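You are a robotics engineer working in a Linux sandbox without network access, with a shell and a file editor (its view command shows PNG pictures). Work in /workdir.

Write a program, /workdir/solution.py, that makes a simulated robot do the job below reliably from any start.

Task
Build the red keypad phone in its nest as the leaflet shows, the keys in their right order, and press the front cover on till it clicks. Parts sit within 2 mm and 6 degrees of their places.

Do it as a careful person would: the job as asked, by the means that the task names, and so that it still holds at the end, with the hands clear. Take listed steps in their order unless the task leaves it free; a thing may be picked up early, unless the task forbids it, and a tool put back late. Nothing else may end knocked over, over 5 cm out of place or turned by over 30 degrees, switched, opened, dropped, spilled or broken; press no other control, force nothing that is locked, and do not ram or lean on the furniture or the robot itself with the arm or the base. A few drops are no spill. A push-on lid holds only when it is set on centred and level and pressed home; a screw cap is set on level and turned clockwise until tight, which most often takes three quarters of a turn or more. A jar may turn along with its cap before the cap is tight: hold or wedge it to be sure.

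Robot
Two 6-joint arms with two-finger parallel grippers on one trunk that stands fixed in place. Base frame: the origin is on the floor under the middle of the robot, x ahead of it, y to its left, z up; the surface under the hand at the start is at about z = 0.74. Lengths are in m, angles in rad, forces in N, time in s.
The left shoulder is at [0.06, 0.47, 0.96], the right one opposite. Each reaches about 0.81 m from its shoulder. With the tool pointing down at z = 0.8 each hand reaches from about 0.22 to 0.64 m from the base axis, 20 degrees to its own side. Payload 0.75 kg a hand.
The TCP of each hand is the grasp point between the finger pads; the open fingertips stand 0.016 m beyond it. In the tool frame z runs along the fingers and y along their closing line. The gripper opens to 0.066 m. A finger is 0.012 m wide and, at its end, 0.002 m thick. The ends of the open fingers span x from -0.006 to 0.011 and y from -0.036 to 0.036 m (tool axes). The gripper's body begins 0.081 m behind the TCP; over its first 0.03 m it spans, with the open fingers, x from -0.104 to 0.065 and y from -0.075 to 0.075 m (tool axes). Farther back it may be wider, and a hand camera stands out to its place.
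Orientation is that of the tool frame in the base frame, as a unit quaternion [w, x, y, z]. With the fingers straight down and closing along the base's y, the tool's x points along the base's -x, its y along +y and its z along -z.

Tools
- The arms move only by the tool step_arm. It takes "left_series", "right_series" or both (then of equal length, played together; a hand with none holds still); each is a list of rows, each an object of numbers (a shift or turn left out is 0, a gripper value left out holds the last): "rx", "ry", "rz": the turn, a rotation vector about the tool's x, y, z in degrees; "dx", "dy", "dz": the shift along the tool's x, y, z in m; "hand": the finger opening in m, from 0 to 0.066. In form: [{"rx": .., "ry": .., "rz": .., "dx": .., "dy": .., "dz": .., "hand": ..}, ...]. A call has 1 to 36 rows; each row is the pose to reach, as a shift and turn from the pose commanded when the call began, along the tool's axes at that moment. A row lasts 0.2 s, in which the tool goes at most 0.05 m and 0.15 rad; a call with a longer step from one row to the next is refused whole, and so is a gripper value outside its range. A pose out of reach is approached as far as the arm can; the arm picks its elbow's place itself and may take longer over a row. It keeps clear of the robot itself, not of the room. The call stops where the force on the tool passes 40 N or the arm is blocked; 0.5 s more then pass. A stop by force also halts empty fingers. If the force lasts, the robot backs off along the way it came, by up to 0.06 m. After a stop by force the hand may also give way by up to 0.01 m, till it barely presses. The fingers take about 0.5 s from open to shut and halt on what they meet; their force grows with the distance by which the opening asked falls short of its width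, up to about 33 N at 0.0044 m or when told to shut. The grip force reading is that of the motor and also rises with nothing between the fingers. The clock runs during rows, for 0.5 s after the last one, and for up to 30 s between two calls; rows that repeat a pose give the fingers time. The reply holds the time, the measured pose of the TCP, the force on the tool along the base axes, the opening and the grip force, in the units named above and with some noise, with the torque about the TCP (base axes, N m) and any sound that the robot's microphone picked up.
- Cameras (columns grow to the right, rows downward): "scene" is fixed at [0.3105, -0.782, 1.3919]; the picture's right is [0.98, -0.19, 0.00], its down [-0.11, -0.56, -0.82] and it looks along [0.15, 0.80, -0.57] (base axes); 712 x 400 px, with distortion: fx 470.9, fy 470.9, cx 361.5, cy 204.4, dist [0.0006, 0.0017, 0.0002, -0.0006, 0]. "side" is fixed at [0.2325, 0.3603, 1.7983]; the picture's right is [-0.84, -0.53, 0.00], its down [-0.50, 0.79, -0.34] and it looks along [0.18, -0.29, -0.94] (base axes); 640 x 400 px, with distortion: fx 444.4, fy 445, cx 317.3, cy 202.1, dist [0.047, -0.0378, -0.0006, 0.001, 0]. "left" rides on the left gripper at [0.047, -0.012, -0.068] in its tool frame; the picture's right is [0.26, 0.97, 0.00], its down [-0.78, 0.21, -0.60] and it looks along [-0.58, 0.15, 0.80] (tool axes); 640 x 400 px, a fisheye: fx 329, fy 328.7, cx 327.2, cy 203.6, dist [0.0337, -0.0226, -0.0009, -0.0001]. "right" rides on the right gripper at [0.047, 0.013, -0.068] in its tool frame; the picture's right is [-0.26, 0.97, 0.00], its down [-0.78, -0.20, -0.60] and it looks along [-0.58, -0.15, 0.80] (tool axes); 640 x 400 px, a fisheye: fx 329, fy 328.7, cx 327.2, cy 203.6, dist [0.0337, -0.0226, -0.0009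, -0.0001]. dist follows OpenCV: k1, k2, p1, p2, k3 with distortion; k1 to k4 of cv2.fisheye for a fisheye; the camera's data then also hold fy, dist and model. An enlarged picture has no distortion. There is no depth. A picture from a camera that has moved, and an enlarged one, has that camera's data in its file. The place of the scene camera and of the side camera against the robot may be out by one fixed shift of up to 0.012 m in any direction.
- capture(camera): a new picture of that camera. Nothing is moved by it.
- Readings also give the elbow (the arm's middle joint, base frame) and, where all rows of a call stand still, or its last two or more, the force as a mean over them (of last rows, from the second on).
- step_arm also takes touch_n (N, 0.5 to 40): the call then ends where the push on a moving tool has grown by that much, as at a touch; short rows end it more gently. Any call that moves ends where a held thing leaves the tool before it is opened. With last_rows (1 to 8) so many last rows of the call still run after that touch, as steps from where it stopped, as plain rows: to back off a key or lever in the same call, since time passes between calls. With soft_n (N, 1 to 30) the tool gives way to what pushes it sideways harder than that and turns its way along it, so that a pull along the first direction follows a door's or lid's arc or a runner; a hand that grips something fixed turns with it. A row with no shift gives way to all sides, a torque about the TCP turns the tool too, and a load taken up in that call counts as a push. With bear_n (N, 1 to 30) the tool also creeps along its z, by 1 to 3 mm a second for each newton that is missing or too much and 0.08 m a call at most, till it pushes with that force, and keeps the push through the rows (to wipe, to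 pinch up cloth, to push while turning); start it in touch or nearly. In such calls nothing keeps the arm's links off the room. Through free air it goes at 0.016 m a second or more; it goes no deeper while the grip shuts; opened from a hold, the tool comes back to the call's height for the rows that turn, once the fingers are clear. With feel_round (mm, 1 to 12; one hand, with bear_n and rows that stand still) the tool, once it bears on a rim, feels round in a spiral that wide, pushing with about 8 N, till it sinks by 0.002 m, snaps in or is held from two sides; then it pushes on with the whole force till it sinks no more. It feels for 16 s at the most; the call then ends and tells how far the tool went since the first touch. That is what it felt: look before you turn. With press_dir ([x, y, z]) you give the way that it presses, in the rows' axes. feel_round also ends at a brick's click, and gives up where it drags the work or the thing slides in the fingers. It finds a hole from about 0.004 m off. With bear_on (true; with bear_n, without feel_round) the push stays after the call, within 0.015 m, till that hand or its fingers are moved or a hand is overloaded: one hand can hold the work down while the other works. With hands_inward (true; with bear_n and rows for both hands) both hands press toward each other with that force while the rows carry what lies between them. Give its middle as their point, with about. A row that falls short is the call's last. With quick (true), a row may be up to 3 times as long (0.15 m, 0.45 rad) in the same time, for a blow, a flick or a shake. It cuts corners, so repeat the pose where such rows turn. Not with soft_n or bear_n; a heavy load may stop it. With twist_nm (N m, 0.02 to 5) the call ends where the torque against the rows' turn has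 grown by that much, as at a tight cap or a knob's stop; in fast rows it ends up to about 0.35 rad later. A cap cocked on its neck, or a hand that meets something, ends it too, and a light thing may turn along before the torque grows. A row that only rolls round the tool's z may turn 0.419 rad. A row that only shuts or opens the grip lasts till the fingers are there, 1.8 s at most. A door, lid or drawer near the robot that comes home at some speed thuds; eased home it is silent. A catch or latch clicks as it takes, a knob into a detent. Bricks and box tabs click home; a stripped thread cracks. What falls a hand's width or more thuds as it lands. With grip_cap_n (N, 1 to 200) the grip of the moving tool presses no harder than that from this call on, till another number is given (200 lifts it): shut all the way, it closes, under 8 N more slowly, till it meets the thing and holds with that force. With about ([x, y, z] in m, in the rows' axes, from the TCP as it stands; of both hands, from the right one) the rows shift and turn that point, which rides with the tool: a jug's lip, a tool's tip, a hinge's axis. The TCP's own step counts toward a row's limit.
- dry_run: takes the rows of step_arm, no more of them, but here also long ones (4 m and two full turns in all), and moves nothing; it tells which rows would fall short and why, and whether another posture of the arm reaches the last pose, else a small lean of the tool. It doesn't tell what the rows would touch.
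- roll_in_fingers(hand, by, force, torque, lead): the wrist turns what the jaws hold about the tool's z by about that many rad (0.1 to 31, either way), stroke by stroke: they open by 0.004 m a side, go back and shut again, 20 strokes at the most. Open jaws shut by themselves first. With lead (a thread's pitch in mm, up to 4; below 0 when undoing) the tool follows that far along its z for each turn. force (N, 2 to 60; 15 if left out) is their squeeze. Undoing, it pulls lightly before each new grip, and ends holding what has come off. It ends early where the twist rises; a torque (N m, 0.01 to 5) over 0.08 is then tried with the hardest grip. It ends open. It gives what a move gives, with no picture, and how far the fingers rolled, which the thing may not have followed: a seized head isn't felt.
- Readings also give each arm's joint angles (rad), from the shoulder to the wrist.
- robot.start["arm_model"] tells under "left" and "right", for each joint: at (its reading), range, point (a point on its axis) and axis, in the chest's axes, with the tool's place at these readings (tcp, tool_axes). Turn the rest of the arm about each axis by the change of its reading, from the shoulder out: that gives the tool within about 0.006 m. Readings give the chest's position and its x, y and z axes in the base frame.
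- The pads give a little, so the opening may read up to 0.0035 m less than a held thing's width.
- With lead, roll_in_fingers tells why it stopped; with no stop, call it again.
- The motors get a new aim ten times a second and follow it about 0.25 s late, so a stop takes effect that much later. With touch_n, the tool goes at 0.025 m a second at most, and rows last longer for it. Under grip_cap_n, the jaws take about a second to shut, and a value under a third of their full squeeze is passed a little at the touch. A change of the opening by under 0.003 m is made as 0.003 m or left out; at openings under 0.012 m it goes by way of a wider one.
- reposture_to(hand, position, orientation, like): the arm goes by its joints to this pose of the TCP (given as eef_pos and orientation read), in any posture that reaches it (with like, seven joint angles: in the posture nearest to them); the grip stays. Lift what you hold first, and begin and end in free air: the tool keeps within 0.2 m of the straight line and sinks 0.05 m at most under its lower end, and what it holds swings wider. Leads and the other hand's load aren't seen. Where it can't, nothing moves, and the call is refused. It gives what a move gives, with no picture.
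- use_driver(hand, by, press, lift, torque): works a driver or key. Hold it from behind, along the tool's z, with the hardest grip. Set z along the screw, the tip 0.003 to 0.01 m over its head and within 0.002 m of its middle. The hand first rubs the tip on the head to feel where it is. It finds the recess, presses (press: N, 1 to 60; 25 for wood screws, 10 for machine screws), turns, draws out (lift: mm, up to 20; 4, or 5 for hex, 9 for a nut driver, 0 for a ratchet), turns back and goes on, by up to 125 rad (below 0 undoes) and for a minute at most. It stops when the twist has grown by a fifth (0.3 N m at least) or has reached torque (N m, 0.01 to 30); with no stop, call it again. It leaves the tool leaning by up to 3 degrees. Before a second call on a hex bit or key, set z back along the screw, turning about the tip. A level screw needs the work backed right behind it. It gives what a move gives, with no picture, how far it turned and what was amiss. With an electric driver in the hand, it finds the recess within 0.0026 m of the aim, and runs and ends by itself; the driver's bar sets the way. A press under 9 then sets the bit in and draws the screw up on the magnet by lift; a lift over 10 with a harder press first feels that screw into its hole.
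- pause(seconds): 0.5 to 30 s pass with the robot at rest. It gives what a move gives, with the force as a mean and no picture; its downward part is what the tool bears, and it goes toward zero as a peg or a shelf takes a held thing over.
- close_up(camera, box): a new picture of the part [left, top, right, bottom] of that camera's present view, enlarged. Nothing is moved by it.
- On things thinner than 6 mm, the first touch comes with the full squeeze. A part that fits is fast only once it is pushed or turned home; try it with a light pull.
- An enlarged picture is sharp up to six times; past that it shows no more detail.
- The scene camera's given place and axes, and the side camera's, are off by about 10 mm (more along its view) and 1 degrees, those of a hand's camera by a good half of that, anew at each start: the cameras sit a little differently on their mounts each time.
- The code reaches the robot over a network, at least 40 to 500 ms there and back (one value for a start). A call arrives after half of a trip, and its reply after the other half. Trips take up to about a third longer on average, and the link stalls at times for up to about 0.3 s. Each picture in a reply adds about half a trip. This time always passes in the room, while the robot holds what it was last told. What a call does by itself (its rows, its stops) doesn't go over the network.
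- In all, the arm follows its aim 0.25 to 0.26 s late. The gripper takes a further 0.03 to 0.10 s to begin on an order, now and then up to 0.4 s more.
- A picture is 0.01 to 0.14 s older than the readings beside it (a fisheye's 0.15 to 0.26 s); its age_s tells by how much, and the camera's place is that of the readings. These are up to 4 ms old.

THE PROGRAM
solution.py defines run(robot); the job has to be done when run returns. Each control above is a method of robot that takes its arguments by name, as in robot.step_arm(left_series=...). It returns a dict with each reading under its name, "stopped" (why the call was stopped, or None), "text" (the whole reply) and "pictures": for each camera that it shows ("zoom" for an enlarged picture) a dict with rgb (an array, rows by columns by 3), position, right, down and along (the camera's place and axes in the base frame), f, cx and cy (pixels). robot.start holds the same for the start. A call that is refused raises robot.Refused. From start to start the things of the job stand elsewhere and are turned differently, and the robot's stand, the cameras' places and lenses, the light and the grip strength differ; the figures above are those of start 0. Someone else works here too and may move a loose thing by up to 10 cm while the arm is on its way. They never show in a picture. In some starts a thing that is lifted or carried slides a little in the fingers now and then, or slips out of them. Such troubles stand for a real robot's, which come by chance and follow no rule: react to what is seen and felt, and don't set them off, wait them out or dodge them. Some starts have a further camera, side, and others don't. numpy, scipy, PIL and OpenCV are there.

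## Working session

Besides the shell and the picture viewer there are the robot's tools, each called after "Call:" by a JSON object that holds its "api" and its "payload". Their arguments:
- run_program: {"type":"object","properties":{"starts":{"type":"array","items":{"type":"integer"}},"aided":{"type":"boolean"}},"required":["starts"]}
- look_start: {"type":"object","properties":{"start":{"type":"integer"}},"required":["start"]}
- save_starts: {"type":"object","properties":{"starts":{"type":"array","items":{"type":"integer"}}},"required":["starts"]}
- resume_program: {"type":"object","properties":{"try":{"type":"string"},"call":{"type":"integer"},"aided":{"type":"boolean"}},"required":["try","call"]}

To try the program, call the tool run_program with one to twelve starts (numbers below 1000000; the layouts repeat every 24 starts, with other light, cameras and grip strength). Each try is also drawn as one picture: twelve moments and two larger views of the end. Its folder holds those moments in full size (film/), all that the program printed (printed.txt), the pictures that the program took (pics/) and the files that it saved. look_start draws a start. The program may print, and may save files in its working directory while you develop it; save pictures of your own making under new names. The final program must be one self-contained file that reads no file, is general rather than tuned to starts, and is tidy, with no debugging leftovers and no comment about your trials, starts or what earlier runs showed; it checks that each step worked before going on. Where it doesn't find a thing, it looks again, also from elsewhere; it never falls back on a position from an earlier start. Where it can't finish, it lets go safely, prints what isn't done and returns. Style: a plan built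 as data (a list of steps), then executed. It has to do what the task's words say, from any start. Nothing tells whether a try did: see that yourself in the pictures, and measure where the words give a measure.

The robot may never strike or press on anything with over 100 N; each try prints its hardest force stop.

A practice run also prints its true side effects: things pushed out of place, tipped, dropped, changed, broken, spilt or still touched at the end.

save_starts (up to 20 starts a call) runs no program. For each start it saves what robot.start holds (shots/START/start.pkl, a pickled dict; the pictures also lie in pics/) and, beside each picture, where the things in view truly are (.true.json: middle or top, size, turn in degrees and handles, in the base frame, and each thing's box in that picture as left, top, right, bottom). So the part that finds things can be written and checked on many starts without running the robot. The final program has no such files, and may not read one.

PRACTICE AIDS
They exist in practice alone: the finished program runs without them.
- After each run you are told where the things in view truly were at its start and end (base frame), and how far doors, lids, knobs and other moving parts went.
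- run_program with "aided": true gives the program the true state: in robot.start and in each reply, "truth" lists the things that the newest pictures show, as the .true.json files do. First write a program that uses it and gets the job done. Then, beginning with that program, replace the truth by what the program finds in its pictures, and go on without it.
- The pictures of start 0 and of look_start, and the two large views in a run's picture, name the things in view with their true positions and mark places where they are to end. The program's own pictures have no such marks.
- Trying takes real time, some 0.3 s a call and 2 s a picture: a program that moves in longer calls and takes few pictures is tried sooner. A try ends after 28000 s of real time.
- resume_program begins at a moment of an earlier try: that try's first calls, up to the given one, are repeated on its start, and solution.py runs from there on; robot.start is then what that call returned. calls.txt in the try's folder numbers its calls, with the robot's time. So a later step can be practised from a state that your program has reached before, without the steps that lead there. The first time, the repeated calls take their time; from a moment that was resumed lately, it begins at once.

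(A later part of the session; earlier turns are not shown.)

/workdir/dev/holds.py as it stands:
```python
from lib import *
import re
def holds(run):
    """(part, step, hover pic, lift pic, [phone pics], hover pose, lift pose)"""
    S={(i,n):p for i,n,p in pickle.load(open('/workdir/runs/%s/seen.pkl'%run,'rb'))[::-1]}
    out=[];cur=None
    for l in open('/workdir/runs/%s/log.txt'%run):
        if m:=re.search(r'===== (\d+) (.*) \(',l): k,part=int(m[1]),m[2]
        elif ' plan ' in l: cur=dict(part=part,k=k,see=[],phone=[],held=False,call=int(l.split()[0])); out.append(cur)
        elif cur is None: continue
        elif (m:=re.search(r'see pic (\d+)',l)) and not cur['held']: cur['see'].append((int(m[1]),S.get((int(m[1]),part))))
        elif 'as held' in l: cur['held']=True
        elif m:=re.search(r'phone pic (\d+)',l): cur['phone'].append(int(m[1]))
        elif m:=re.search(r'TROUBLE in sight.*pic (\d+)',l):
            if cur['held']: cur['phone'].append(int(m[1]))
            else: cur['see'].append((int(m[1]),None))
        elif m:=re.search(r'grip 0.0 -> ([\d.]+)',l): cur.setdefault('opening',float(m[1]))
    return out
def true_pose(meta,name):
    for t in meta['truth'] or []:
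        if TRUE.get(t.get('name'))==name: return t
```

```bash
cd /workdir; cat src/4_arm.py
```

```text
# ---------------------------------------------------------------- free space

FLOOR_PLAN = (np.array([0.1, -0.75]), np.array([1.0, 0.75]))
PLAN_CELL = 1 * MM
RACK_HEIGHT = 0.011
LEAFLET_SLOPE = 2.6
PLATFORM_CELLS = 75
PLATFORM_HEIGHT = 0.13


class Terrain:
    """Heights over a grid that lies in the x-y plane of a frame."""

    def __init__(self, frame, low, cell, heights):
        self.to_local, self.low, self.cell, self.heights = inverse(frame), low, cell, heights

    def cells(self, points):
        local = carry(self.to_local, points)
        index = np.clip((local[..., :2] - self.low) / self.cell, 0, np.array(self.heights.shape) - 1).astype(int)
        return (index[..., 0], index[..., 1]), local[..., 2]

    def at(self, points):
        return self.heights[self.cells(points)[0]]

    def gaps(self, points):
        index, heights = self.cells(points)
        return heights - self.heights[index]

    def add_box(self, shape, place):
        grid = np.meshgrid(*(np.linspace(-0.5, 0.5, 2 + int(size / self.cell * 1.5)) * size for size in shape.size))
        index, heights = self.cells(carry(place, np.reshape(grid, (3, -1)).T + shape.middle))
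        np.maximum.at(self.heights, index, heights)


def relief_of(shape, place):
    """The heights of a shape that lies level, in fine detail."""
    cell, low = 0.2 * MM, np.array([-0.056, -0.091])
    heights = np.full(np.round(-2 * low / cell).astype(int), -1, np.float32)
    layers = [slab.rings(level) for slab in shape.slabs
              for level in ([slab.top] if slab.top_outline is None else np.linspace(slab.bottom, slab.top, 5))]
    for rings in sorted(layers, key=lambda rings: rings[0][0, 2]):
        cv2.fillPoly(heights, [np.int32(np.round(((ring[:, :2] - low) / cell - 0.5) * 16)[:, ::-1]) for ring in rings],
                     float(rings[0][0, 2]), cv2.LINE_8, 4)
    return Terrain(place, low, cell, heights)


def widened(mask, width):
    return cv2.dilate(np.uint8(mask), np.ones((2 * round(width / PLAN_CELL) + 1,) * 2, np.uint8)) > 0


class Table:
    """Where the pictures have shown bare mat, and what stands in the hands' way."""

    def __init__(self, height):
        self.height = height
        size = tuple(np.round((FLOOR_PLAN[1] - FLOOR_PLAN[0]) / PLAN_CELL).astype(int))
        self.bare, self.once_bare, self.seen, self.nest = (np.zeros(size, bool) for _ in range(4))
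        self.leaflet = np.zeros(size, np.float32)
        self.clutter = self.terrain(np.full(size, 0.03, np.float32))

    def terrain(self, heights):
        return Terrain(pose(None, UP * self.height), FLOOR_PLAN[0], PLAN_CELL, heights)

    def height_under(self, shape, place):
        """The table's height as a part that touches it shows it best, else as the nest does."""
        lowest = carry(place, shape.corners)[:, 2].min()
        return lowest if lowest < self.height + 2.5 * MM else self.height

    def footprint(self, shape, place):
        mask = np.zeros(self.bare.shape, np.uint8)
        cells = np.int32((carry(place, shape.corners)[:, :2] - FLOOR_PLAN[0]) / PLAN_CELL)
        return cv2.fillConvexPoly(mask, cv2.convexHull(cells[:, ::-1].copy()), 1) > 0

    def note(self, picture, steepest=50 * DEG):
        """Add a picture and return the cells that it shows.

        Mat once seen stays bare, unless a thing shows up well away from all known things.
        """
        rows, columns = np.ogrid[:picture.size[1], :picture.size[0]]
        right, down = (columns - picture.centre[0]) / picture.focal, (rows - picture.centre[1]) / picture.focal
        slopes = -picture.camera[2, :3]
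        steep = slopes[0] * right + slopes[1] * down + slopes[2] > np.cos(steepest) * np.sqrt(right ** 2 + down ** 2 + 1)
        marks = np.uint8((1 + (hues_in(picture) == MAT)) * (steep & ~hidden_in(picture)))
        seen = inverse(picture.camera) @ pose(None, [*(FLOOR_PLAN[0] + PLAN_CELL / 2), self.height])
        lens = np.array([[picture.focal, 0, picture.centre[0]], [0, picture.focal, picture.centre[1]], [0, 0, 1]])
        marks = cv2.warpPerspective(marks, lens @ (seen[:3, [1, 0, 3]] * (PLAN_CELL, PLAN_CELL, 1)),
                                    self.bare.shape[::-1], flags=cv2.INTER_NEAREST | cv2.WARP_INVERSE_MAP)
        covered = marks == 1
        new = cv2.erode(np.uint8(covered & ~widened(~self.bare, 0.016)), np.ones((3, 3), np.uint8))
        self.bare = (self.bare | (marks == 2)) & ~(covered & widened(new, 0.018))
        self.once_bare |= self.bare
        self.seen |= marks > 0
        return marks > 0

    def vacate(self, shape, place):
        """A part has been lifted from this pose: the mat is bare there, unless the part lay on a rack."""
        covered = self.footprint(shape, place)
        self.bare |= widened(covered, 0.015) & self.once_bare
        if carry(place, shape.corners)[:, 2].max() < self.height + shape.size[2] + 2.5 * MM:
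            self.bare |= widened(covered, 2 * MM)

    def redraw(self, pictures):
        """Forget what was known and go by these pictures."""
        self.bare[:] = self.once_bare[:] = self.seen[:] = False
        for picture in pictures:
            self.note(picture.arm.posed(picture))

    def find_leaflet(self, nest):
        """Whatever covers a wide area beyond the nest's middle is taken to rise steeply from its near edge."""
        self.nest = self.footprint(NEST, nest)
        covered = np.uint8(~self.bare & self.seen & ~widened(self.nest, 0.02))[::4, ::4].copy()
        covered[:int((nest[0, 3] - FLOOR_PLAN[0][0]) / PLAN_CELL / 4)] = 0
        wide = cv2.morphologyEx(covered, cv2.MORPH_OPEN, np.ones((13, 41), np.uint8))
        behind = np.cumsum(np.maximum.accumulate(cv2.dilate(wide, np.ones((3, 9), np.uint8)), axis=0), axis=0)
        self.leaflet = cv2.resize(np.float32(behind * 4 * PLAN_CELL * LEAFLET_SLOPE), self.bare.shape[::-1],
                                  interpolation=cv2.INTER_NEAREST)
        self.furnish([])

    def ground(self, things):
        """The heights of everything but the nest, given the (shape, pose) pairs of the loose parts."""
        racks = cv2.GaussianBlur(np.float32(~self.bare & ~widened(self.nest, 0.006)), (0, 0), 1.0)
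        ground = self.terrain(np.maximum(np.clip(racks * 1.4 - 0.2, 0, 1) * np.float32(RACK_HEIGHT), self.leaflet))
        ground.heights[:PLATFORM_CELLS] = PLATFORM_HEIGHT
        for shape, place in things:
            ground.add_box(shape, place)
        return ground

    def furnish(self, things):
        """Set the heights that moves through free air keep away from."""
        heights = np.maximum(self.ground(things).heights, (self.nest | ~self.seen) * np.float32(0.024))
        self.clutter = self.terrain(cv2.dilate(heights, np.ones((17, 17), np.uint8)))

    def may_hold(self, shape, taken, with_nest):
        """A test for the points at which a shape's middle may lie, apart from these (shape, pose) pairs."""
        free = (self.leaflet == 0) & self.seen & (with_nest | ~widened(self.nest, 0.004))
        free[:PLATFORM_CELLS + 20] = False
        mask = widened(~self.bare & free, max(0.012, 0.8 * shape.radius)) & widened(free, 0.008)
        for other in taken:
            mask &= ~self.footprint(*other)
        return self.terrain(mask).at

    def open_spots(self, radius, near, things):
        """Points near another, each with bare mat this far round it."""
        free = self.bare & (self.ground(things).heights < 0.5 * MM) & ~self.nest
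        room = cv2.distanceTransform(np.uint8(free), cv2.DIST_L2, 3)[::10, ::10] * PLAN_CELL
        spots = FLOOR_PLAN[0] + 10 * PLAN_CELL * np.argwhere(room > min(radius, 0.9 * room.max()))
        chosen = []
        for spot in spots[np.argsort(np.linalg.norm(spots - near, axis=1))]:
            if len(chosen) < 3 and all(np.linalg.norm(spot - other) > 0.05 for other in chosen):
                chosen.append(spot)
        return [np.append(spot, self.height) for spot in chosen]


def box_points(x, y, z):
    """Points on the edges of a box."""
    grid = np.array(list(itertools.product(range(4), repeat=3)))
    grid = grid[np.isin(grid, (0, 3)).sum(axis=1) >= 2]
    low, high = np.array([x, y, z]).T
    return low + (high - low) * grid / 3


@functools.lru_cache(64)
def finger_points(opening, backs=(0, 2, 5, 10, 18, 30), margin=0.0):
    """Points round the fingers, in rings so many mm behind their tips."""
    rings = [np.column_stack([finger_section(max(back - UNSEEN_TIP, UNSEEN_TIP), side, opening, margin) * MM,
                              np.full(4, TIP[2] - back * MM)]) for back in backs for side in (1, -1)]
    return np.vstack([ring + (np.roll(ring, -1, 0) - ring) * share for ring in rings for share in (0, 0.25, 0.5, 0.75)])


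def finger_corners(*backs):
    return finger_points(WIDE_OPEN, backs).reshape(-1, 16, 3)[:, :4].reshape(-1, 3)


WIDE_OPEN = 0.066
PALM = np.vstack([box_points((-0.104, 0.03), (-0.035, 0.035), (-0.15, -0.081)),
                  box_points((-0.03, 0.03), (-0.075, 0.075), (-0.11, -0.081)),
                  box_points((0.035, 0.068), (-0.035, 0.035), (-0.11, -0.064)),
                  box_points((-0.03, 0.03), (-0.04, 0.04), (-0.22, -0.15)), finger_corners(70)])
OPEN_HAND = np.vstack([PALM, finger_corners(0, 30, 50), [TIP]])


# ---------------------------------------------------------------- the arms

CAMERA_MOUNT = {
    side: pose(turn(turn_vector(np.array([[0.256 * sign, 0.967, 0.0],
                                          [-0.776, 0.204 * sign, -0.597],
                                          [-0.578, 0.152 * sign, 0.802]]).T)),
               [0.047, -0.0125 * sign, -0.068])
    for side, sign in (("left", 1), ("right", -1))}
NEAREST_CAMERA_X = 0.2
JOINT_SIGNS = {"left": np.array([-1.0, 1, 1, -1, 1, -1]), "right": np.ones(6)}
JOINT_EFFORT = np.array([2.0, 2.0, 1.5, 0.7, 1.0, 0.5])

# A joint sticks while its command is within a band about the point where it just bears its
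# load, and creeps toward that point meanwhile.
STICK = np.array([0.16, 0.5, 0.53, 0.16, 0.25, 0.18]) * DEG
STICK_PER_METRE = np.array([0.0, 1.4, 0.0, 0.0, 0.0, 0.0]) * DEG
SAG = np.array([0.0, 0.0, 0.33, 0.0, 0.09, 0.0]) * DEG
SAG_PER_METRE = np.array([0.0, 2.9, 0.0, 0.0, 0.0, 0.0]) * DEG
CREEP_GAIN = np.array([2.0, 6.0, 2.5, 1.0, 1.0, 1.0])
STIFFNESS = np.array([100.0, 265.0, 227.0, 30.0, 80.0, 30.0])
LANDING_DRIFT = 0.7 * MM


class Arm:
    """One arm with its camera: its calibration, its commands and its last reading."""

    def __init__(self, robot, side, table):
        self.robot, self.side, self.table = robot, side, table
        self.lens = robot.start["pictures"][side]
        self.offsets = np.zeros(6)
        self.mount = CAMERA_MOUNT[side]
        self.load = np.zeros((0, 3))
        self.clicks = 0
        self.take(robot.start)
        self.lose_aim()

    def take(self, reply):
        self.reply = reply
        read = pose(from_quaternion(reply[self.side + "_orientation"]), reply[self.side + "_eef_pos"])
        self.read_joints = joints_at(self.side, read)
        self.opening = reply[self.side + "_opening"]

    def lose_aim(self):
        """Guess the command from the reading, till the next absolute move sets it."""
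        self.aim = self.aim_for(self.joints)
        self.aim_known = False

    @property
    def joints(self):
        return self.read_joints + self.offsets

    @property
    def tool(self):
        return tool_at(self.side, self.joints)

    def solve(self, tool, slack=0.0):
        """The joints for a tool pose, or None where it is out of reach."""
        joints = joints_at(self.side, tool)
        return joints if in_range(joints, slack) and in_range(joints - self.offsets) else None

    def aim_for(self, joints, urge=0.0):
        """The command at which the arm rests with these true joint angles, pulling this far toward a side."""
        tool, _, points = chain(self.side, joints)
        lever = np.linalg.norm(((points[3] + tool[:3, 3]) / 2 - points[0])[:2])
        stick = 0.95 * (STICK + STICK_PER_METRE * lever)
        return joints - self.offsets - SAG - SAG_PER_METRE * lever + np.clip(urge, -stick, stick)

    def play(self, aims, opening=None, **options):
        """Run commands, one a row."""
        aims = np.clip(aims, JOINT_MIN, JOINT_MAX)
        for first in range(0, len(aims), 30):
            batch = aims[first:first + 30]
            start = tool_at(self.side, self.aim)
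            rows = []
            for aim in batch:
                step = difference(start, tool_at(self.side, aim)) / [1, 1, 1, DEG, DEG, DEG]
                rows.append(dict(zip(("dx", "dy", "dz", "rx", "ry", "rz"), step.round(6).tolist())))
                if opening is not None:
                    rows[-1]["hand"] = float(np.clip(opening, 0, WIDE_OPEN))
            try:
                self.take(self.robot.step_arm(**{self.side + "_series": rows}, **options))
            except self.robot.Refused as refusal:
                raise Stopped("the %s arm refused a move: %s" % (self.side, refusal)) from refusal
            self.aim = batch[-1]
            self.clicks += any(sound in str(self.reply.get("heard")) for sound in ("click", "snap"))
            if self.reply["stopped"] or any("out of reach" in key for key in self.reply):
                self.lose_aim()
                raise Stopped("the %s arm stopped: %s" % (self.side, self.reply["stopped"] or "out of reach"))

    def rows_to(self, aims, pace=1.0, last=None):
        """The way through these commands, cut into rows that the robot accepts."""
        rows, last = [], self.aim if last is None else last
        for aim in aims:
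            count = 1
            while True:
                part = [last + (aim - last) * (i + 1) / count for i in range(count)]
                tools = [tool_at(self.side, joints) for joints in [last] + part]
                steps = np.array([difference(a, b) for a, b in zip(tools, tools[1:])])
                size = max(np.linalg.norm(steps[:, :3], axis=1).max() / 0.04,
                           np.linalg.norm(steps[:, 3:], axis=1).max() / 0.14,
                           np.abs(aim - last).max() / count / 0.18) / pace
                if size <= 1:
                    break
                count = max(count + 1, int(count * size))
            rows, last = rows + part, aim
        return rows

    def fix_aim(self):
        """Repeat the command as an absolute move, after which it is known exactly."""
        tool = tool_at(self.side, self.aim)
        like = np.insert(self.aim * JOINT_SIGNS[self.side], 2, 0.0)
        with contextlib.suppress(self.robot.Refused):
            self.take(self.robot.reposture_to(hand=self.side, position=tool[:3, 3].tolist(),
                                              orientation=to_quaternion(tool[:3, :3]), like=like.tolist()))
            self.aim_known = True

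    def clearance(self, joints):
        """The least gap under the hand and its load."""
        return self.table.clutter.gaps(carry(tool_at(self.side, joints), np.vstack([OPEN_HAND, self.load]))).min()

    def raised(self, joints, height):
        """A posture with the tool higher by so much, drawn back as far as the reach demands."""
        tool = tool_at(self.side, joints)
        inward = unit((SHOULDER[self.side] - tool[:3, 3]) * (1, 1, 0))
        for back in np.arange(0.2, 1.5, 0.3) * height:
            lifted = self.solve(shifted(tool, UP * height + inward * back))
            if lifted is not None:
                return lifted
        return joints - np.array([0, 2 * height, 0, 0, 0, 0])

    def route(self, goal):
        """Postures that lead to the goal with the most room that there is to be had."""
        start, best = self.joints, None
        enough = min(0.02, self.clearance(start), self.clearance(goal)) - 0.002
        for height in (0.0, 0.03, 0.06, 0.1, 0.16, 0.24):
            way = [self.raised(start, height), self.raised(goal, height), goal] if height else [goal]
            room = min(self.clearance(a + (b - a) * share) for a, b in zip([start] + way, way)
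                       for share in np.linspace(0, 1, 3 + int(np.abs(b - a).max() / 0.06)))
            if room >= enough:
                return way
            if best is None or room > best[0]:
                best = room, way
        if best[0] < min(enough, 0) - 0.02:
            raise Trouble("no free way for the %s hand" % self.side)
        return best[1]

    def go(self, goal, opening=None):
        """Move through free air to a posture."""
        way = self.route(goal)
        aims = [self.aim_for(joints, joints - before) for joints, before in zip(way, [self.joints] + way)]
        uncapped = {"grip_cap_n": 200} if opening else {}
        self.play(self.rows_to(aims, 0.6 if len(self.load) else 1.0), opening, **uncapped)
        if not self.aim_known:
            self.fix_aim()

    def follow(self, way, opening=None, pace=0.25):
        """Go through nearby postures, after taking up the slack of the joints that have to move."""
        present = self.joints
        urge = CREEP_GAIN * (way[-1] - present)
        taut = self.rows_to([self.aim_for(present, 0.8 * CREEP_GAIN * (way[0] - present))])
        self.play(taut + self.rows_to([self.aim_for(joints, urge) for joints in way], pace, taut[-1]), opening)

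    def slide(self, goal, opening=None):
        """Move the tool in a straight line to a pose."""
        start = self.tool
        step = difference(start, goal)
        count = 1 + int(np.linalg.norm(step[:3]) / 0.01)
        self.follow([joints_at(self.side, start @ twist(step * (i + 1) / count)) for i in range(count)], opening)

    def miss(self, goal, point):
        """How far a point that rides with the tool, and the tool's turn, are from the goal's."""
        tool = self.tool
        return np.concatenate([carry(goal, point) - carry(tool, point), turn_vector(goal[:3, :3] @ tool[:3, :3].T)])

    def settle(self, goal, points, tolerance, yaw=0.0, steady=False):
        """Correct the command till points that ride with the tool are near their goals; return what is still missing.

        The tolerance is given along two level axes, turned by the yaw, and upward. To be steady,
        the points must also be bound to stay within it for a moment as the arm creeps on.
        """
        joints, middle, tries = joints_at(self.side, goal), points.mean(axis=0), 45 if steady else 20
        weights = np.repeat([1, max(np.linalg.norm(points - middle, axis=1).max(), 0.02)], 3)
        ease = np.array([1, 0.5, 1, 0.7, 0.7, 1])
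        slopes = weights[:, None] * jacobian(self.side, joints, carry(goal, middle)) * ease
        solver = ease[:, None] * np.linalg.solve(slopes.T @ slopes + 1e-5 * np.eye(6), slopes.T) * weights
        learnt, before = np.zeros(6), None
        for done in range(tries):
            now = (carry(goal, points) - carry(self.tool, points)) @ about_z(yaw) / tolerance
            off, limit = np.abs(now).max(), 1 + 1.5 * (done / tries) ** 2
            ahead = np.inf if before is None else np.abs(now + 0.7 * (now - before)).max()
            if off < limit and (ahead < limit or not steady):
                break
            if steady and off < 1.4 * limit and (before is None or ahead < off - 0.05):
                before = now
                self.play([self.aim])
                continue
            step = solver @ (self.miss(goal, middle) * (1, 1, 1, 0.5, 0.5, 0.7))
            self.play(self.rows_to([self.aim_for(joints, CREEP_GAIN * step) + learnt]))
            learnt, before = np.clip(learnt + np.clip(0.5 * step, -0.1 * DEG, 0.1 * DEG), -DEG, DEG), None
        else:
            self.aim_known = False
        return self.miss(goal, middle)

    def swing(self, point, rise):
        """Raise or lower a point that rides with the tool by the shoulder alone; the other joints stick meanwhile."""
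        joints = self.joints
        joints[1] += rise / jacobian(self.side, joints, carry(self.tool, point))[2, 1]
        self.follow([joints], pace=0.12)

    def land(self, goal, points, sideways):
        """Sink along the shoulder's arc to a goal where something will stop the tool; return how far above it that was."""
        middle = points.mean(axis=0)
        arc = jacobian(self.side, joints_at(self.side, goal), carry(goal, middle))[:3, 1]
        inward = unit((SHOULDER[self.side] - goal[:3, 3]) * (1, 1, 0))
        above = shifted(goal, arc / arc[2] * 8 * MM + inward * LANDING_DRIFT)
        if abs(self.miss(above, middle)[2]) > 3 * MM:
            self.slide(above)
        self.settle(above, points, (sideways, sideways, max(sideways, 1.3 * MM)))
        for press in (3.5 * MM, 7 * MM):
            self.swing(middle, self.miss(goal, middle)[2] - press)
            if self.miss(goal, middle)[2] > -0.7 * MM:
                break
        return -self.miss(goal, middle)[2]

    def push(self, joints, point, force):
        """Push straight down with a point that rides with the tool, and that just touches in this posture."""
        urge = -force * jacobian(self.side, joints, carry(tool_at(self.side, joints), point))[2] / STIFFNESS
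        aim = self.aim_for(joints, urge) + urge
        self.play(self.rows_to([aim], 0.15) + [aim])

    def relax(self):
        """Stop pressing, without moving."""
        self.play([self.aim_for(self.joints, np.array([0, -0.3 * DEG, 0, 0, 0, 0]))] * 2)

    def grip(self, opening, **options):
        """Work the fingers while the arm's command stays as it is."""
        self.play([self.aim] * 2, opening, **options)

    def photo(self, point=None, radius=0.0):
        """An enlarged picture of a ball about a point, or of the whole view."""
        self.take(self.robot.pause(seconds=0.5))
        tool, (height, width) = self.tool, self.lens["rgb"].shape[:2]
        camera, box = tool @ self.mount, np.array([0.5 * width - 0.55 * height, 0, 0.5 * width + 0.55 * height, height])
        if point is not None:
            seen = carry(inverse(camera), point)
            aside = np.hypot(seen[0], seen[1]) + 1e-9
            centre = self.lens["f"] * np.arctan2(aside, seen[2]) * seen[:2] / aside + (self.lens["cx"], self.lens["cy"])
            half = np.clip(self.lens["f"] * np.arctan(radius / np.linalg.norm(seen)), 40, height / 2)
            centre = np.clip(centre, half, (width - half, height - half))
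            box = np.concatenate([centre - half, centre + half])
        shot = self.robot.close_up(camera=self.side, box=[int(edge) for edge in box])["pictures"]["zoom"]
        picture = Picture(np.asarray(shot["rgb"], np.uint8), shot["f"], np.array([shot["cx"], shot["cy"]]), camera)
        picture.arm, picture.read_joints, picture.opening = self, self.read_joints, self.opening
        return self.posed(picture)

    def posed(self, picture):
        """A picture of this arm's camera, placed by the calibration as it is now."""
        tool = tool_at(self.side, picture.read_joints + self.offsets)
        picture.camera, picture.hiding = tool @ self.mount, [(fingers_shape(picture.opening, 0, 65, 0.7), tool)]
        return picture

    def viewpoint(self, point, distance, toward=UP, spin=None):
        """A posture whose camera sees a point from about this direction, between the open fingers."""
        postures, present = [], self.joints
        gaze = unit(carry(inverse(self.mount), TIP + (0.005, 0, 0)))
        to_tool = pose(about_x(np.pi) @ turn(np.cross(gaze, UP))) @ inverse(self.mount)
        for slant, bearing in [(0, 0)] + list(itertools.product((13, 26, 39, 50), range(0, 360, 30))):
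            aside = about_z(bearing * DEG) @ about_y(slant * DEG)
            off = np.arccos(np.clip(aside[:, 2] @ unit(toward), -1, 1))
            for roll, farther in itertools.product(np.arange(0, 360, 24) * DEG, (1.0, 1.3)):
                camera = pose(aside @ about_z(roll), point + aside[:, 2] * distance * farther)
                joints = self.solve(camera @ to_tool, 0.08)
                if joints is not None and camera[0, 3] > NEAREST_CAMERA_X:
                    cost = 4 * off + 3 * (farther - 1) + 0.25 * JOINT_EFFORT @ np.abs(joints - present) + 0.3 * abs(joints[3])
                    postures.append((cost + (0 if spin is None else abs(joints[5] - spin)), len(postures), joints))
        for _, _, joints in sorted(postures):
            if self.clearance(joints) > 0.015:
                return joints
        raise Trouble("the %s camera cannot be brought to look there" % self.side)

    def look(self, point, distance, radius, toward=UP, spin=None):
        self.go(self.viewpoint(point, distance, toward, spin), WIDE_OPEN)
        return self.photo(point, radius)

    def park(self):
        outward, self.aim_known = 0.25 if self.side == "left" else -0.25, False
        self.go(np.array([outward, -0.55, 2.25, 0.0, 1.3, np.clip(self.joints[5], -1.5, 1.5)]))


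# ---------------------------------------------------------------- calibration

OFFSET_DOUBT = np.array([1.5, 0.7, 0.7, 4.0, 2.5, 2.0]) * DEG
MOUNT_DOUBT = np.array([7 * MM] * 3 + [1.2 * DEG] * 3)
NEST_DOUBT = np.array([0.1, 0.1, 0.01, 0.05 * DEG, 0.05 * DEG, 1.0])


class Calibration:
    """The joints' offsets, the cameras' mounts and the nest's pose, from sights of the fingers and the nest."""

    def __init__(self, arms):
        self.arms, self.sights = arms, []
        self.numbers = np.zeros(12 * len(arms) + 6)
        self.doubt = np.concatenate([OFFSET_DOUBT, MOUNT_DOUBT] * len(arms) + [NEST_DOUBT])
        self.nest_guess, self.has_nest = np.eye(4), False

    def guess_nest(self, seen, height):
        self.nest_guess, self.has_nest = pose(about_z(yaw_of(seen)), [seen[0, 3], seen[1, 3], height]), True

    @property
    def nest(self):
        return self.nest_guess @ twist(self.numbers[-6:])

    def of_arm(self, arm, numbers):
        first = 12 * self.arms.index(arm)
        return numbers[first:first + 6], CAMERA_MOUNT[arm.side] @ twist(numbers[first + 6:first + 12])

    def misses(self, numbers):
        result = [numbers / self.doubt]
        for arm, joints, seen, weight in self.sights:
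            offsets, mount = self.of_arm(arm, numbers)
            thing = np.eye(4) if joints is None else (
                inverse(tool_at(arm.side, joints + offsets)) @ self.nest_guess @ twist(numbers[-6:]))
            result.append(weight @ difference(seen, inverse(mount) @ thing))
        return np.concatenate(result)

    def add(self, arm, picture, estimate, of_nest):
        seen = inverse(picture.camera) @ estimate.pose
        self.sights.append((arm, picture.read_joints if of_nest else None, seen,
                            np.linalg.cholesky(np.linalg.inv(estimate.covariance)).T))
        self.numbers = least_squares(self.misses, self.numbers, x_scale=self.doubt, loss="soft_l1", f_scale=2.5,
                                     max_nfev=12).x
        for each in self.arms:
            each.offsets, each.mount = self.of_arm(each, self.numbers)

    def add_fingers(self, arm):
        """Picture the fingers, half shut and open, to learn where the camera sits on the hand."""
        shifts = np.array(list(itertools.product((-0.016, -0.005, 0.005, 0.016), repeat=3)))
        for opening in (0.028, WIDE_OPEN):
            arm.grip(opening)
            picture, tool = arm.photo(carry(arm.tool, TIP / 2), 0.05), arm.tool
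            fingers, roots = fingers_shape(arm.opening, 0, 32), fingers_shape(arm.opening, 28, 65, 1.0)

            def fit_from(start, doubt, finest):
                picture.hiding = [(roots, start)]
                return fit(picture, fingers, Estimate(start, spread(0.01, 1.5 * DEG if finest > 1 else 0.1)), (),
                           spread(0.1 * MM, 0.3 * DEG), finest, Estimate(start, spread(doubt, 0)))

            best = max((fit_from(tool @ pose(None, shift), 0.006, 5) for shift in shifts), key=lambda e: e.score)
            best = fit_from(fit_from(best.pose, 2 * MM, 1).pose, 0.5 * MM, 1)
            if best.score < 0.55:
                return False
            self.add(arm, picture, best, of_nest=False)
            shifts = shifts[:1] * 0
        return True
```

```bash
cd /workdir; cat dev/hook.py dev/x4.py dev/i3.py dev/ed.py; cat dev/lib.py | head -60
```

```text
# ---- dev hooks
import pickle,os,time,traceback,sys,copy
np.set_printoptions(linewidth=220,suppress=True,precision=1)
META=[]; SEEN=[]; LOGF=open('log.txt','w'); G=dict(calls=0,t=0,truth={},sounds=[])
TRUE={'red back shell':'back shell','white battery':'battery','ringer speaker':'speaker','vibration motor':'motor','motor':'motor','earpiece':'earpiece','keypad board':'board','key frame':'key frame','small display':'display','red front cover':'front cover','call key row':'call row','key row one to three':'row 123','key row four to six':'row 456','key row seven to nine':'row 789','star key row':'row *0#'}
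def log(*a): print('%4d %6.1f'%(G['calls'],G['t']),*a,file=LOGF,flush=True)
def dump(name,x): pickle.dump(x,open(name,'wb'))
def P(p): return '[%.1f %.1f %.1f|y%.1f t%.1f]'%(*(p[:3,3]*1e3),yaw_of(p)/DEG,tilt_of(p)/DEG)
def D(a,b):
    d=difference(a,b); return '(%.2f %.2f %.2f|%.1f %.1f %.1f)'%(*(d[:3]*1e3),*(d[3:]/DEG))
class Proxy:
    def __init__(s,r): s.r=r; s.start=r.start; s.Refused=r.Refused
    def __getattr__(s,n):
        f=getattr(s.r,n)
        def g(**k):
            x=f(**k); G['calls']+=1; G['t']=x.get('time',G['t'])
            if x.get('truth'): G['truth']=x['truth']
            extra={a:b for a,b in x.items() if 'joints allow' not in a and 'cx and cy' not in a and not a.startswith(('left_','right_','chest')) and a not in('time','text','pictures','truth','stopped','stops so far')}
            if extra or x.get('stopped'): log('   !!',n,x.get('stopped'),str(extra)[:300])
            return x
        return g
def truth(name):
    T=G['truth']
    for t in (T if isinstance(T,list) else []):
        if TRUE.get(t.get('name'))==name: return 'T[%.0f %.0f %.0f|y%.0f t%.0f]'%(t['centre'][0]*1e3,t['centre'][1]*1e3,t['foot_top_z'][0]*1e3,t['yaw'],t['tilt'])
_photo=Arm.photo
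def photo(self,*a,**k):
    p=_photo(self,*a,**k); p.number=len(META); G['pic']=p.number
    META.append(dict(side=self.side,focal=p.focal,centre=p.centre,camera=p.camera,read=self.read_joints,opening=self.opening,tool=self.tool,time=self.reply['time'],by=sys._getframe(1).f_code.co_name,truth=G['truth']))
    dump('meta.pkl',META); return p
Arm.photo=photo
def wrap(cls,name,after=None,before=None):
    f=getattr(cls,name)
    def g(self,*a,**k):
        if before: before(self,*a,**k)
        c,t=G['calls'],time.process_time()
        try: r=f(self,*a,**k)
        except Trouble as e:
            if not getattr(e,'told',0): log('  TROUBLE in',name,type(e).__name__,e,'pic',G.get('pic')); e.told=1
            raise
        G['n'],G['cpu']=G['calls']-c,time.process_time()-t
        if after: after(self,r,*a,**k)
        return r
    setattr(cls,name,g)
def note(name,p): SEEN.append((G.get('pic'),name,p)); dump('seen.pkl',SEEN)
def mv(m):
    h=m.grasp.hold
    return '%s%s%s c%.1f w%.0f o%.0f lean%.0f tip%s'%(m.arm.side[0],'L' if m.grasp.ledge else '' if m.grasp.square is None else '~','>seat' if m.to_seat else '>'+face_up(m.target),m.cost,m.grasp.width*1e3,m.opening*1e3,np.degrees(np.arcsin(h[2,0])),carry(h,TIP)*1e3)+' tool tilt %.0f'%(180-tilt_of(m.target@h)/DEG)+' '+P(m.target)
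def cal_after(w,r,side):
    c=w.calibration; n=c.numbers; k=12*list(w.arms).index(side)
    log('cal',side,'off',n[k:k+6]/DEG,'mount',n[k+6:k+9]*1e3,n[k+9:k+12]/DEG,'nest',P(c.nest),'res',np.sqrt((c.misses(n)[30:].reshape(-1,6)**2).mean(1)))
wrap(Workplace,'calibrate',cal_after)
wrap(Workplace,'survey',lambda w,r:log('survey pic',G['pic'],'cpu %.0f missing'%G['cpu'],[n for n in SEATS if n not in w.loose and n not in w.seated]))
def insp(w,r,name,guess):
    s=w.loose[name][0] if r else guess
    note(name,s.pose); log(' inspect',name,r,'pic',G['pic'],P(s.pose),'%.2f'%s.score,'off '+D(w.seat_of(name),s.pose)+' ps %.2f %.2f'%(G['ps'],G['ss']) if np.linalg.norm((w.seat_of(name)-s.pose)[:3,3])<0.03 else '','cpu %.1f'%G['cpu'],truth(name))
wrap(Workplace,'inspect',insp)
wrap(Workplace,'look_round',lambda w,r,name,c:log(' look_round',name,len(r)))
wrap(Handling,'drag',None,lambda h,*a:log(' > drag'))
wrap(Planner,'best_move',lambda s,r,*a:log(' plan',mv(r) if r.arm else 'none>drag c99 w0 o0 lean0 tip[0 0 0]','cpu %.1f'%G['cpu']))
wrap(Planner,'move_as_held',lambda s,r,*a:log(' as held',mv(r),'room %.1f'%(s.finger_room(r.grasp,shifted(r.target,UP*s.rise*r.to_seat))*1e3)))
def sight(h,r,g): note(h.name,r.pose); log('  see pic',G['pic'],P(r.pose),'%.2f'%r.score,'d',D(g.pose,r.pose),truth(h.name) or '')
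wrap(Handling,'sight',sight)
def mh(h,r,pic,holds,slips,*x):
    p=h.arm.tool@h.held.pose; G['hd']=np.abs(difference(holds[0],h.held.pose)/np.repeat([0.1*MM,0.2*DEG],3)).max()>1 and 'MOVED'+D(holds[0],h.held.pose) or ''
    if not x: note(h.name,p); log('  see pic',G['pic'],P(p),'%.2f'%h.held.score,'d',D(holds[0],h.held.pose),truth(h.name) or '')
wrap(Handling,'measure_hold',mh)
def sup(h,r):
    s=h.place.seat_of(h.name); p=h.arm.tool@h.held.pose; note(h.name,p); log('  phone pic',G['pic'],D(s,r@s),'%.2f %.2f'%(G.get('ps',0),G.get('ss',0)),'part off',D(r@s,p),'h%.2f'%h.held.score,G['hd'],truth(h.name) or '')
wrap(Handling,'sight_phone',sup)
_fit=fit
def fit(pic,shape,*a,**k):
    r=_fit(pic,shape,*a,**k)
    if shape.size[1]>0.16: G['ps']=r.score; G['ss']=0
    elif a and a[0].covariance is SUPPORT_DOUBT: G['ss']=r.score
    return r
_rev=Workplace.review
def review(w,*a):
    b=set(w.seated); _rev(w,*a)
    if b-set(w.seated): log(' STRUCK OFF',b-set(w.seated))
Workplace.review=review
wrap(Arm,'settle',lambda a,r,*x,**k:log('  settle n',G['n'],'miss',r*np.repeat([1e3,1/DEG],3)))
wrap(Arm,'land',lambda a,r,g,p,*x:log('  land short %.1f'%(r*1e3),'miss',a.miss(g,p.mean(0))*np.repeat([1e3,1/DEG],3),'q',a.joints[1:3]/DEG))
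wrap(Arm,'grip',lambda a,r,o,*x,**k:log('  grip %.1f -> %.1f'%(o*1e3,a.opening*1e3),'F',a.reply[a.side+'_grasp_force']))
for n in('pick','put_on_table','put_in_seat','recover'): wrap(Handling,n,None,lambda h,*a,n=n:log(' >',n))
wrap(Handling,'advance');wrap(Handling,'move')
wrap(Arm,'push',lambda a,r,j,p,f:log('  push',f,'F',a.reply[a.side+'_force'],'sunk',a.miss(tool_at(a.side,j),p)*np.repeat([1e3,1/DEG],3),'clicks',a.clicks))
wrap(Workplace,'note_seated',lambda w,r,n:log(' SEATED',n))
_carry_out=carry_out
def save_state(place,tag):
    keep=[(a,a.robot) for a in place.arms.values()]; over=place.overviews; place.overviews=[]
    for a,_ in keep: a.robot=None
    def plain(o):
        if isinstance(o,np.ndarray): return o
        if isinstance(o,dict): return {k:plain(v) for k,v in o.items()}
        if isinstance(o,(list,tuple)): return type(o)(plain(v) for v in o)
        if isinstance(o,Arm): return ('ARM',o.side)
        if isinstance(o,Estimate): return ('EST',o.pose,o.covariance,o.score)
        return o
    t=place.table; c=place.calibration
    S=dict(calls=G['calls'],place={k:plain(v) for k,v in vars(place).items() if k not in('table','arms','calibration','robot','phone')},
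      table=dict(height=t.height,bare=np.packbits(t.bare),seen=np.packbits(t.seen),leaflet=t.leaflet[::4,::4]),cal={k:plain(v) for k,v in vars(c).items() if k!='arms'},
      arms={s:{k:v for k,v in vars(a).items() if k not in('robot','table','lens','reply')} for s,a in place.arms.items()},lens={s:{k:v for k,v in a.lens.items() if k!='rgb'} for s,a in place.arms.items()})
    dump('state_%s.pkl'%tag,S); place.overviews=over
    for a,r in keep: a.robot=r
def load_state(robot,path):
    S=pickle.load(open(path,'rb')); G['calls']=S['calls']
    robot.start=dict(robot.start); robot.start['pictures']={s:dict(l,rgb=np.zeros((400,640,3),np.uint8)) for s,l in S['lens'].items()}
    if 'left_eef_pos' not in robot.start or 'right_eef_pos' not in robot.start: robot.start.update({k:v for k,v in robot.pause(seconds=0.5).items() if k!='pictures'})
    w=Workplace(robot)
    def back(o):
        if isinstance(o,tuple) and len(o) and isinstance(o[0],str) and o[0]=='ARM': return w.arms[o[1]]
        if isinstance(o,tuple) and len(o) and isinstance(o[0],str) and o[0]=='EST': return Estimate(*o[1:])
        if isinstance(o,dict): return {k:back(v) for k,v in o.items()}
        if isinstance(o,(list,tuple)): return type(o)(back(v) for v in o)
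        return o
    vars(w).update(back(S['place'])); vars(w.calibration).update(back(S['cal']))
    for s,a in w.arms.items(): vars(a).update(S['arms'][s])
    w.seated=list(w.seated)
    t=w.table; t.height=S['table']['height']
    for k in('bare','seen'): setattr(t,k,np.unpackbits(S['table'][k])[:t.bare.size].reshape(t.bare.shape)>0)
    t.once_bare=t.bare.copy(); t.leaflet=np.repeat(np.repeat(S['table']['leaflet'],4,0),4,1); t.nest=t.footprint(NEST,w.nest); t.furnish(w.loose_things())
    return w
def carry_out(place,step):
    k=PLAN.index(step)
    if k>=G.get('last',99): raise Trouble('last')
    if k!=G.get('k'):
        if not os.path.exists('state_%d.pkl'%k): save_state(place,k)
        log('=====',k,step.part,'(resume at call %d)'%G['calls']); G['k']=k
    _carry_out(place,step)
_run=run
def run(robot):
    try: _run(Proxy(robot))
    except Exception: log(traceback.format_exc()); print(traceback.format_exc()[-600:])
    log('END cpu %.0f'%time.process_time())
CALLF=open('calls.log','w')
_play=Arm.play
def play(self,aims,opening=None,**k):
    try: _play(self,aims,opening,**k)
    finally:
        r=self.reply; print('%4d %6.1f %s %-8s n%d'%(G['calls'],G['t'],self.side[0],sys._getframe(1).f_code.co_name,len(aims)),'aim',np.round(aims[-1]/DEG,2).tolist(),'r-a',np.round((self.read_joints-aims[-1])/DEG,2).tolist(),'tip',np.round(carry(self.tool,TIP)*1e3,1).tolist(),'F',r[self.side+'_force'],file=CALLF,flush=True)
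        if G.get('text'): print(r['text'],file=CALLF)
Arm.play=play
def resume(path,last=99):
    def run(robot):
        robot=Proxy(robot)
        try:
            w=load_state(robot,'/workdir/runs/'+path)
            G['last']=last; work(w)
        except Trouble as e: log('STOP',e)
        except Exception: log(traceback.format_exc()); print(traceback.format_exc()[-300:])
        log('END cpu %.0f'%time.process_time())
    return run
MOVES_PER_PART=6; MOST_TROUBLES=1
from holds import *
def st(run,k,ids,name,guess=None,seated=None):
    get,M=pics(run); w=state(run+'/state_%d.pkl'%k)
    if seated: w.seated=seated
    S=pickle.load(open('../runs/%s/seen.pkl'%run,'rb')); g=[p for i,n,p in S if i==ids[1] and n==name][0] if guess is None else guess(w)
    ps=[get(i) for i in ids]; t=time.time()
    if seated:
        for p in ps: p.move(inverse(w.shift_in(p,name,g)))
    c,k,e=study(ps,name,Estimate(g,spread(2*MM,4*DEG)),w.table.height,[(w.phone,w.nest)]); T=true_pose(M[ids[1]],name)
    print(run,ids,'%.2f'%c,k,P(e.pose),'z axis',e.pose[:3,2],T and (T['centre'],T['tilt']),'%.0fs'%(time.time()-t)); return w,get,e
w,get,e=st('033_start20',2,(67,68),'motor',lambda w:w.seat_of('motor'),['back shell','speaker'])
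t=time.time(); print([P(x.pose) for x in w.find([get(i) for i in (69,70,71)],['motor'],{},[(w.phone,w.nest)]).get('motor',[])],time.time()-t)
exec(open('p4.py').read().split('for a in sys.argv')[0].replace('from lib import *',''))
w.loose['motor']=[e]; w.loose.pop('speaker'); plan(w,'motor',e.pose)
st('033_start19',12,(153,154),'row *0#')
w,get,e=st('028_start7',6,(98+1,100),'display'); 
t=time.time(); r=w.find([get(i) for i in (101,102,103)],['display'],{},[(w.phone,w.nest)]).get('display',[]); print([P(x.pose) for x in r],time.time()-t)
if r: plan(w,'display',r[0].pose)
def sub(path,old,new,n=1):
    path='/workdir/src/'+[f for f in __import__('os').listdir('/workdir/src') if f.startswith(str(path))][0]
    s=open(path).read(); assert s.count(old)>=1,(path,old); open(path,'w').write(s.replace(old,new) if n==0 else s.replace(old,new,n))
def between(path,a,b,new):
    path='/workdir/src/'+[f for f in __import__('os').listdir('/workdir/src') if f.startswith(str(path))][0]
    s=open(path).read(); i=s.index(a); j=s.index(b,i) if b else len(s); open(path,'w').write(s[:i]+new+s[j:])
import glob,sys,json,pickle,time,os
for f in sorted(glob.glob('/workdir/src/*.py')): exec(compile(open(f).read(),f,'exec'))
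np.set_printoptions(linewidth=200,suppress=True,precision=2)
def load(path):
    p=json.load(open(path[:-4]+'.json'))
    return Picture(cv2.imread(path)[...,::-1].copy(),p['f'],np.array([p['cx'],p['cy']]),pose(turn(turn_vector(np.array([p['right'],p['down'],p['along']]).T)),p['position']))
def draw(pic,scene,size=None):
    ids,lut,_=render(pic,scene); im=cv2.resize(np.uint8(pic.rgb),None,fx=2,fy=2,interpolation=cv2.INTER_CUBIC)
    e=(ids!=np.roll(ids,1,0))|(ids!=np.roll(ids,1,1))
    if size and size<600: e=e|np.roll(e,1,0)|np.roll(e,1,1)
    im[e]=(255,0,255)
    return im if size is None else cv2.resize(im,(size,size*im.shape[0]//im.shape[1]),interpolation=cv2.INTER_AREA)
def save(im,path='/workdir/dev/v.png'): cv2.imwrite(path,np.ascontiguousarray(np.uint8(im)[...,::-1]))
def sheet(ims,cols,labels=None):
    h=max(i.shape[0] for i in ims); w=max(i.shape[1] for i in ims); W=np.zeros(((len(ims)+cols-1)//cols*h,cols*w,3),np.uint8)
    for k,i in enumerate(ims):
        W[k//cols*h:k//cols*h+i.shape[0],k%cols*w:k%cols*w+i.shape[1]]=i
        if labels: 
            for c,t in(((0,0,0),3),((255,255,0),1)): cv2.putText(W,labels[k],(k%cols*w+3,k//cols*h+14),0,0.45,c,t)
    save(W)
TRUE={'red back shell':'back shell','white battery':'battery','ringer speaker':'speaker','vibration motor':'motor','motor':'motor','earpiece':'earpiece','keypad board':'board','key frame':'key frame','small display':'display','red front cover':'front cover','call key row':'call row','key row one to three':'row 123','key row four to six':'row 456','key row seven to nine':'row 789','star key row':'row *0#'}
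class Same:
    posed=staticmethod(lambda p:p)
def pics(run):
    d='/workdir/runs/'+run; M=pickle.load(open(d+'/meta.pkl','rb')); F=sorted(glob.glob(d+'/pics/*_zoom.png'),key=lambda f:int(os.path.basename(f).split('_')[0]))
    def get(i):
        m=M[i]; p=Picture(cv2.imread(F[i])[...,::-1].copy(),m['focal'],m['centre'],m['camera'],[(fingers_shape(m['opening'],0,65,0.5),m['tool'])]); p.meta=m; p.number=i; p.arm=Same; return p
    return get,M
class FakeRobot:
    def __init__(s): s.start=pickle.load(open('/workdir/shots/0/start.pkl','rb'))
def state(path):
    src=open('/workdir/dev/hook.py').read(); g=dict(globals()); g['G']={}
    exec(src[src.index('def load_state'):src.index('def carry_out')],g); return g['load_state'](FakeRobot(),'/workdir/runs/'+path)
def P(p): return '[%.1f %.1f %.1f|y%.1f t%.1f]'%(*(p[:3,3]*1e3),yaw_of(p)/DEG,tilt_of(p)/DEG)
def zoom(p,sh,pl,size=400,m=0.002):
    c=p.pixels(carry(pl,sh.middle)); r=int(p.scale_at(pl[:3,3])*(sh.radius*1.0+m)); z=size/2/r
    return Picture(cv2.warpAffine(p.rgb,np.array([[z,0,size/2-z*c[0]],[0,z,size/2-z*c[1]]]),(size,size),flags=cv2.INTER_CUBIC),p.focal*z,(p.centre-c)*z+size/2,p.camera,())
def show(p,sh,pl,size=400,m=0.004,plain=False): return cv2.resize(draw(zoom(p,sh,pl,size,m),[] if plain else [(sh,pl)]),(size,size),interpolation=cv2.INTER_AREA)
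def survey_pics(run,w):
    get,M=pics(run); last=int([l for l in open('/workdir/runs/%s/log.txt'%run) if 'survey pic' in l][0].split('pic')[1].split()[0])
    first=max(i for i,m in enumerate(M) if m['by']=='calibrate')+8
    return [get(i) for i in range(first,last+1)]
```

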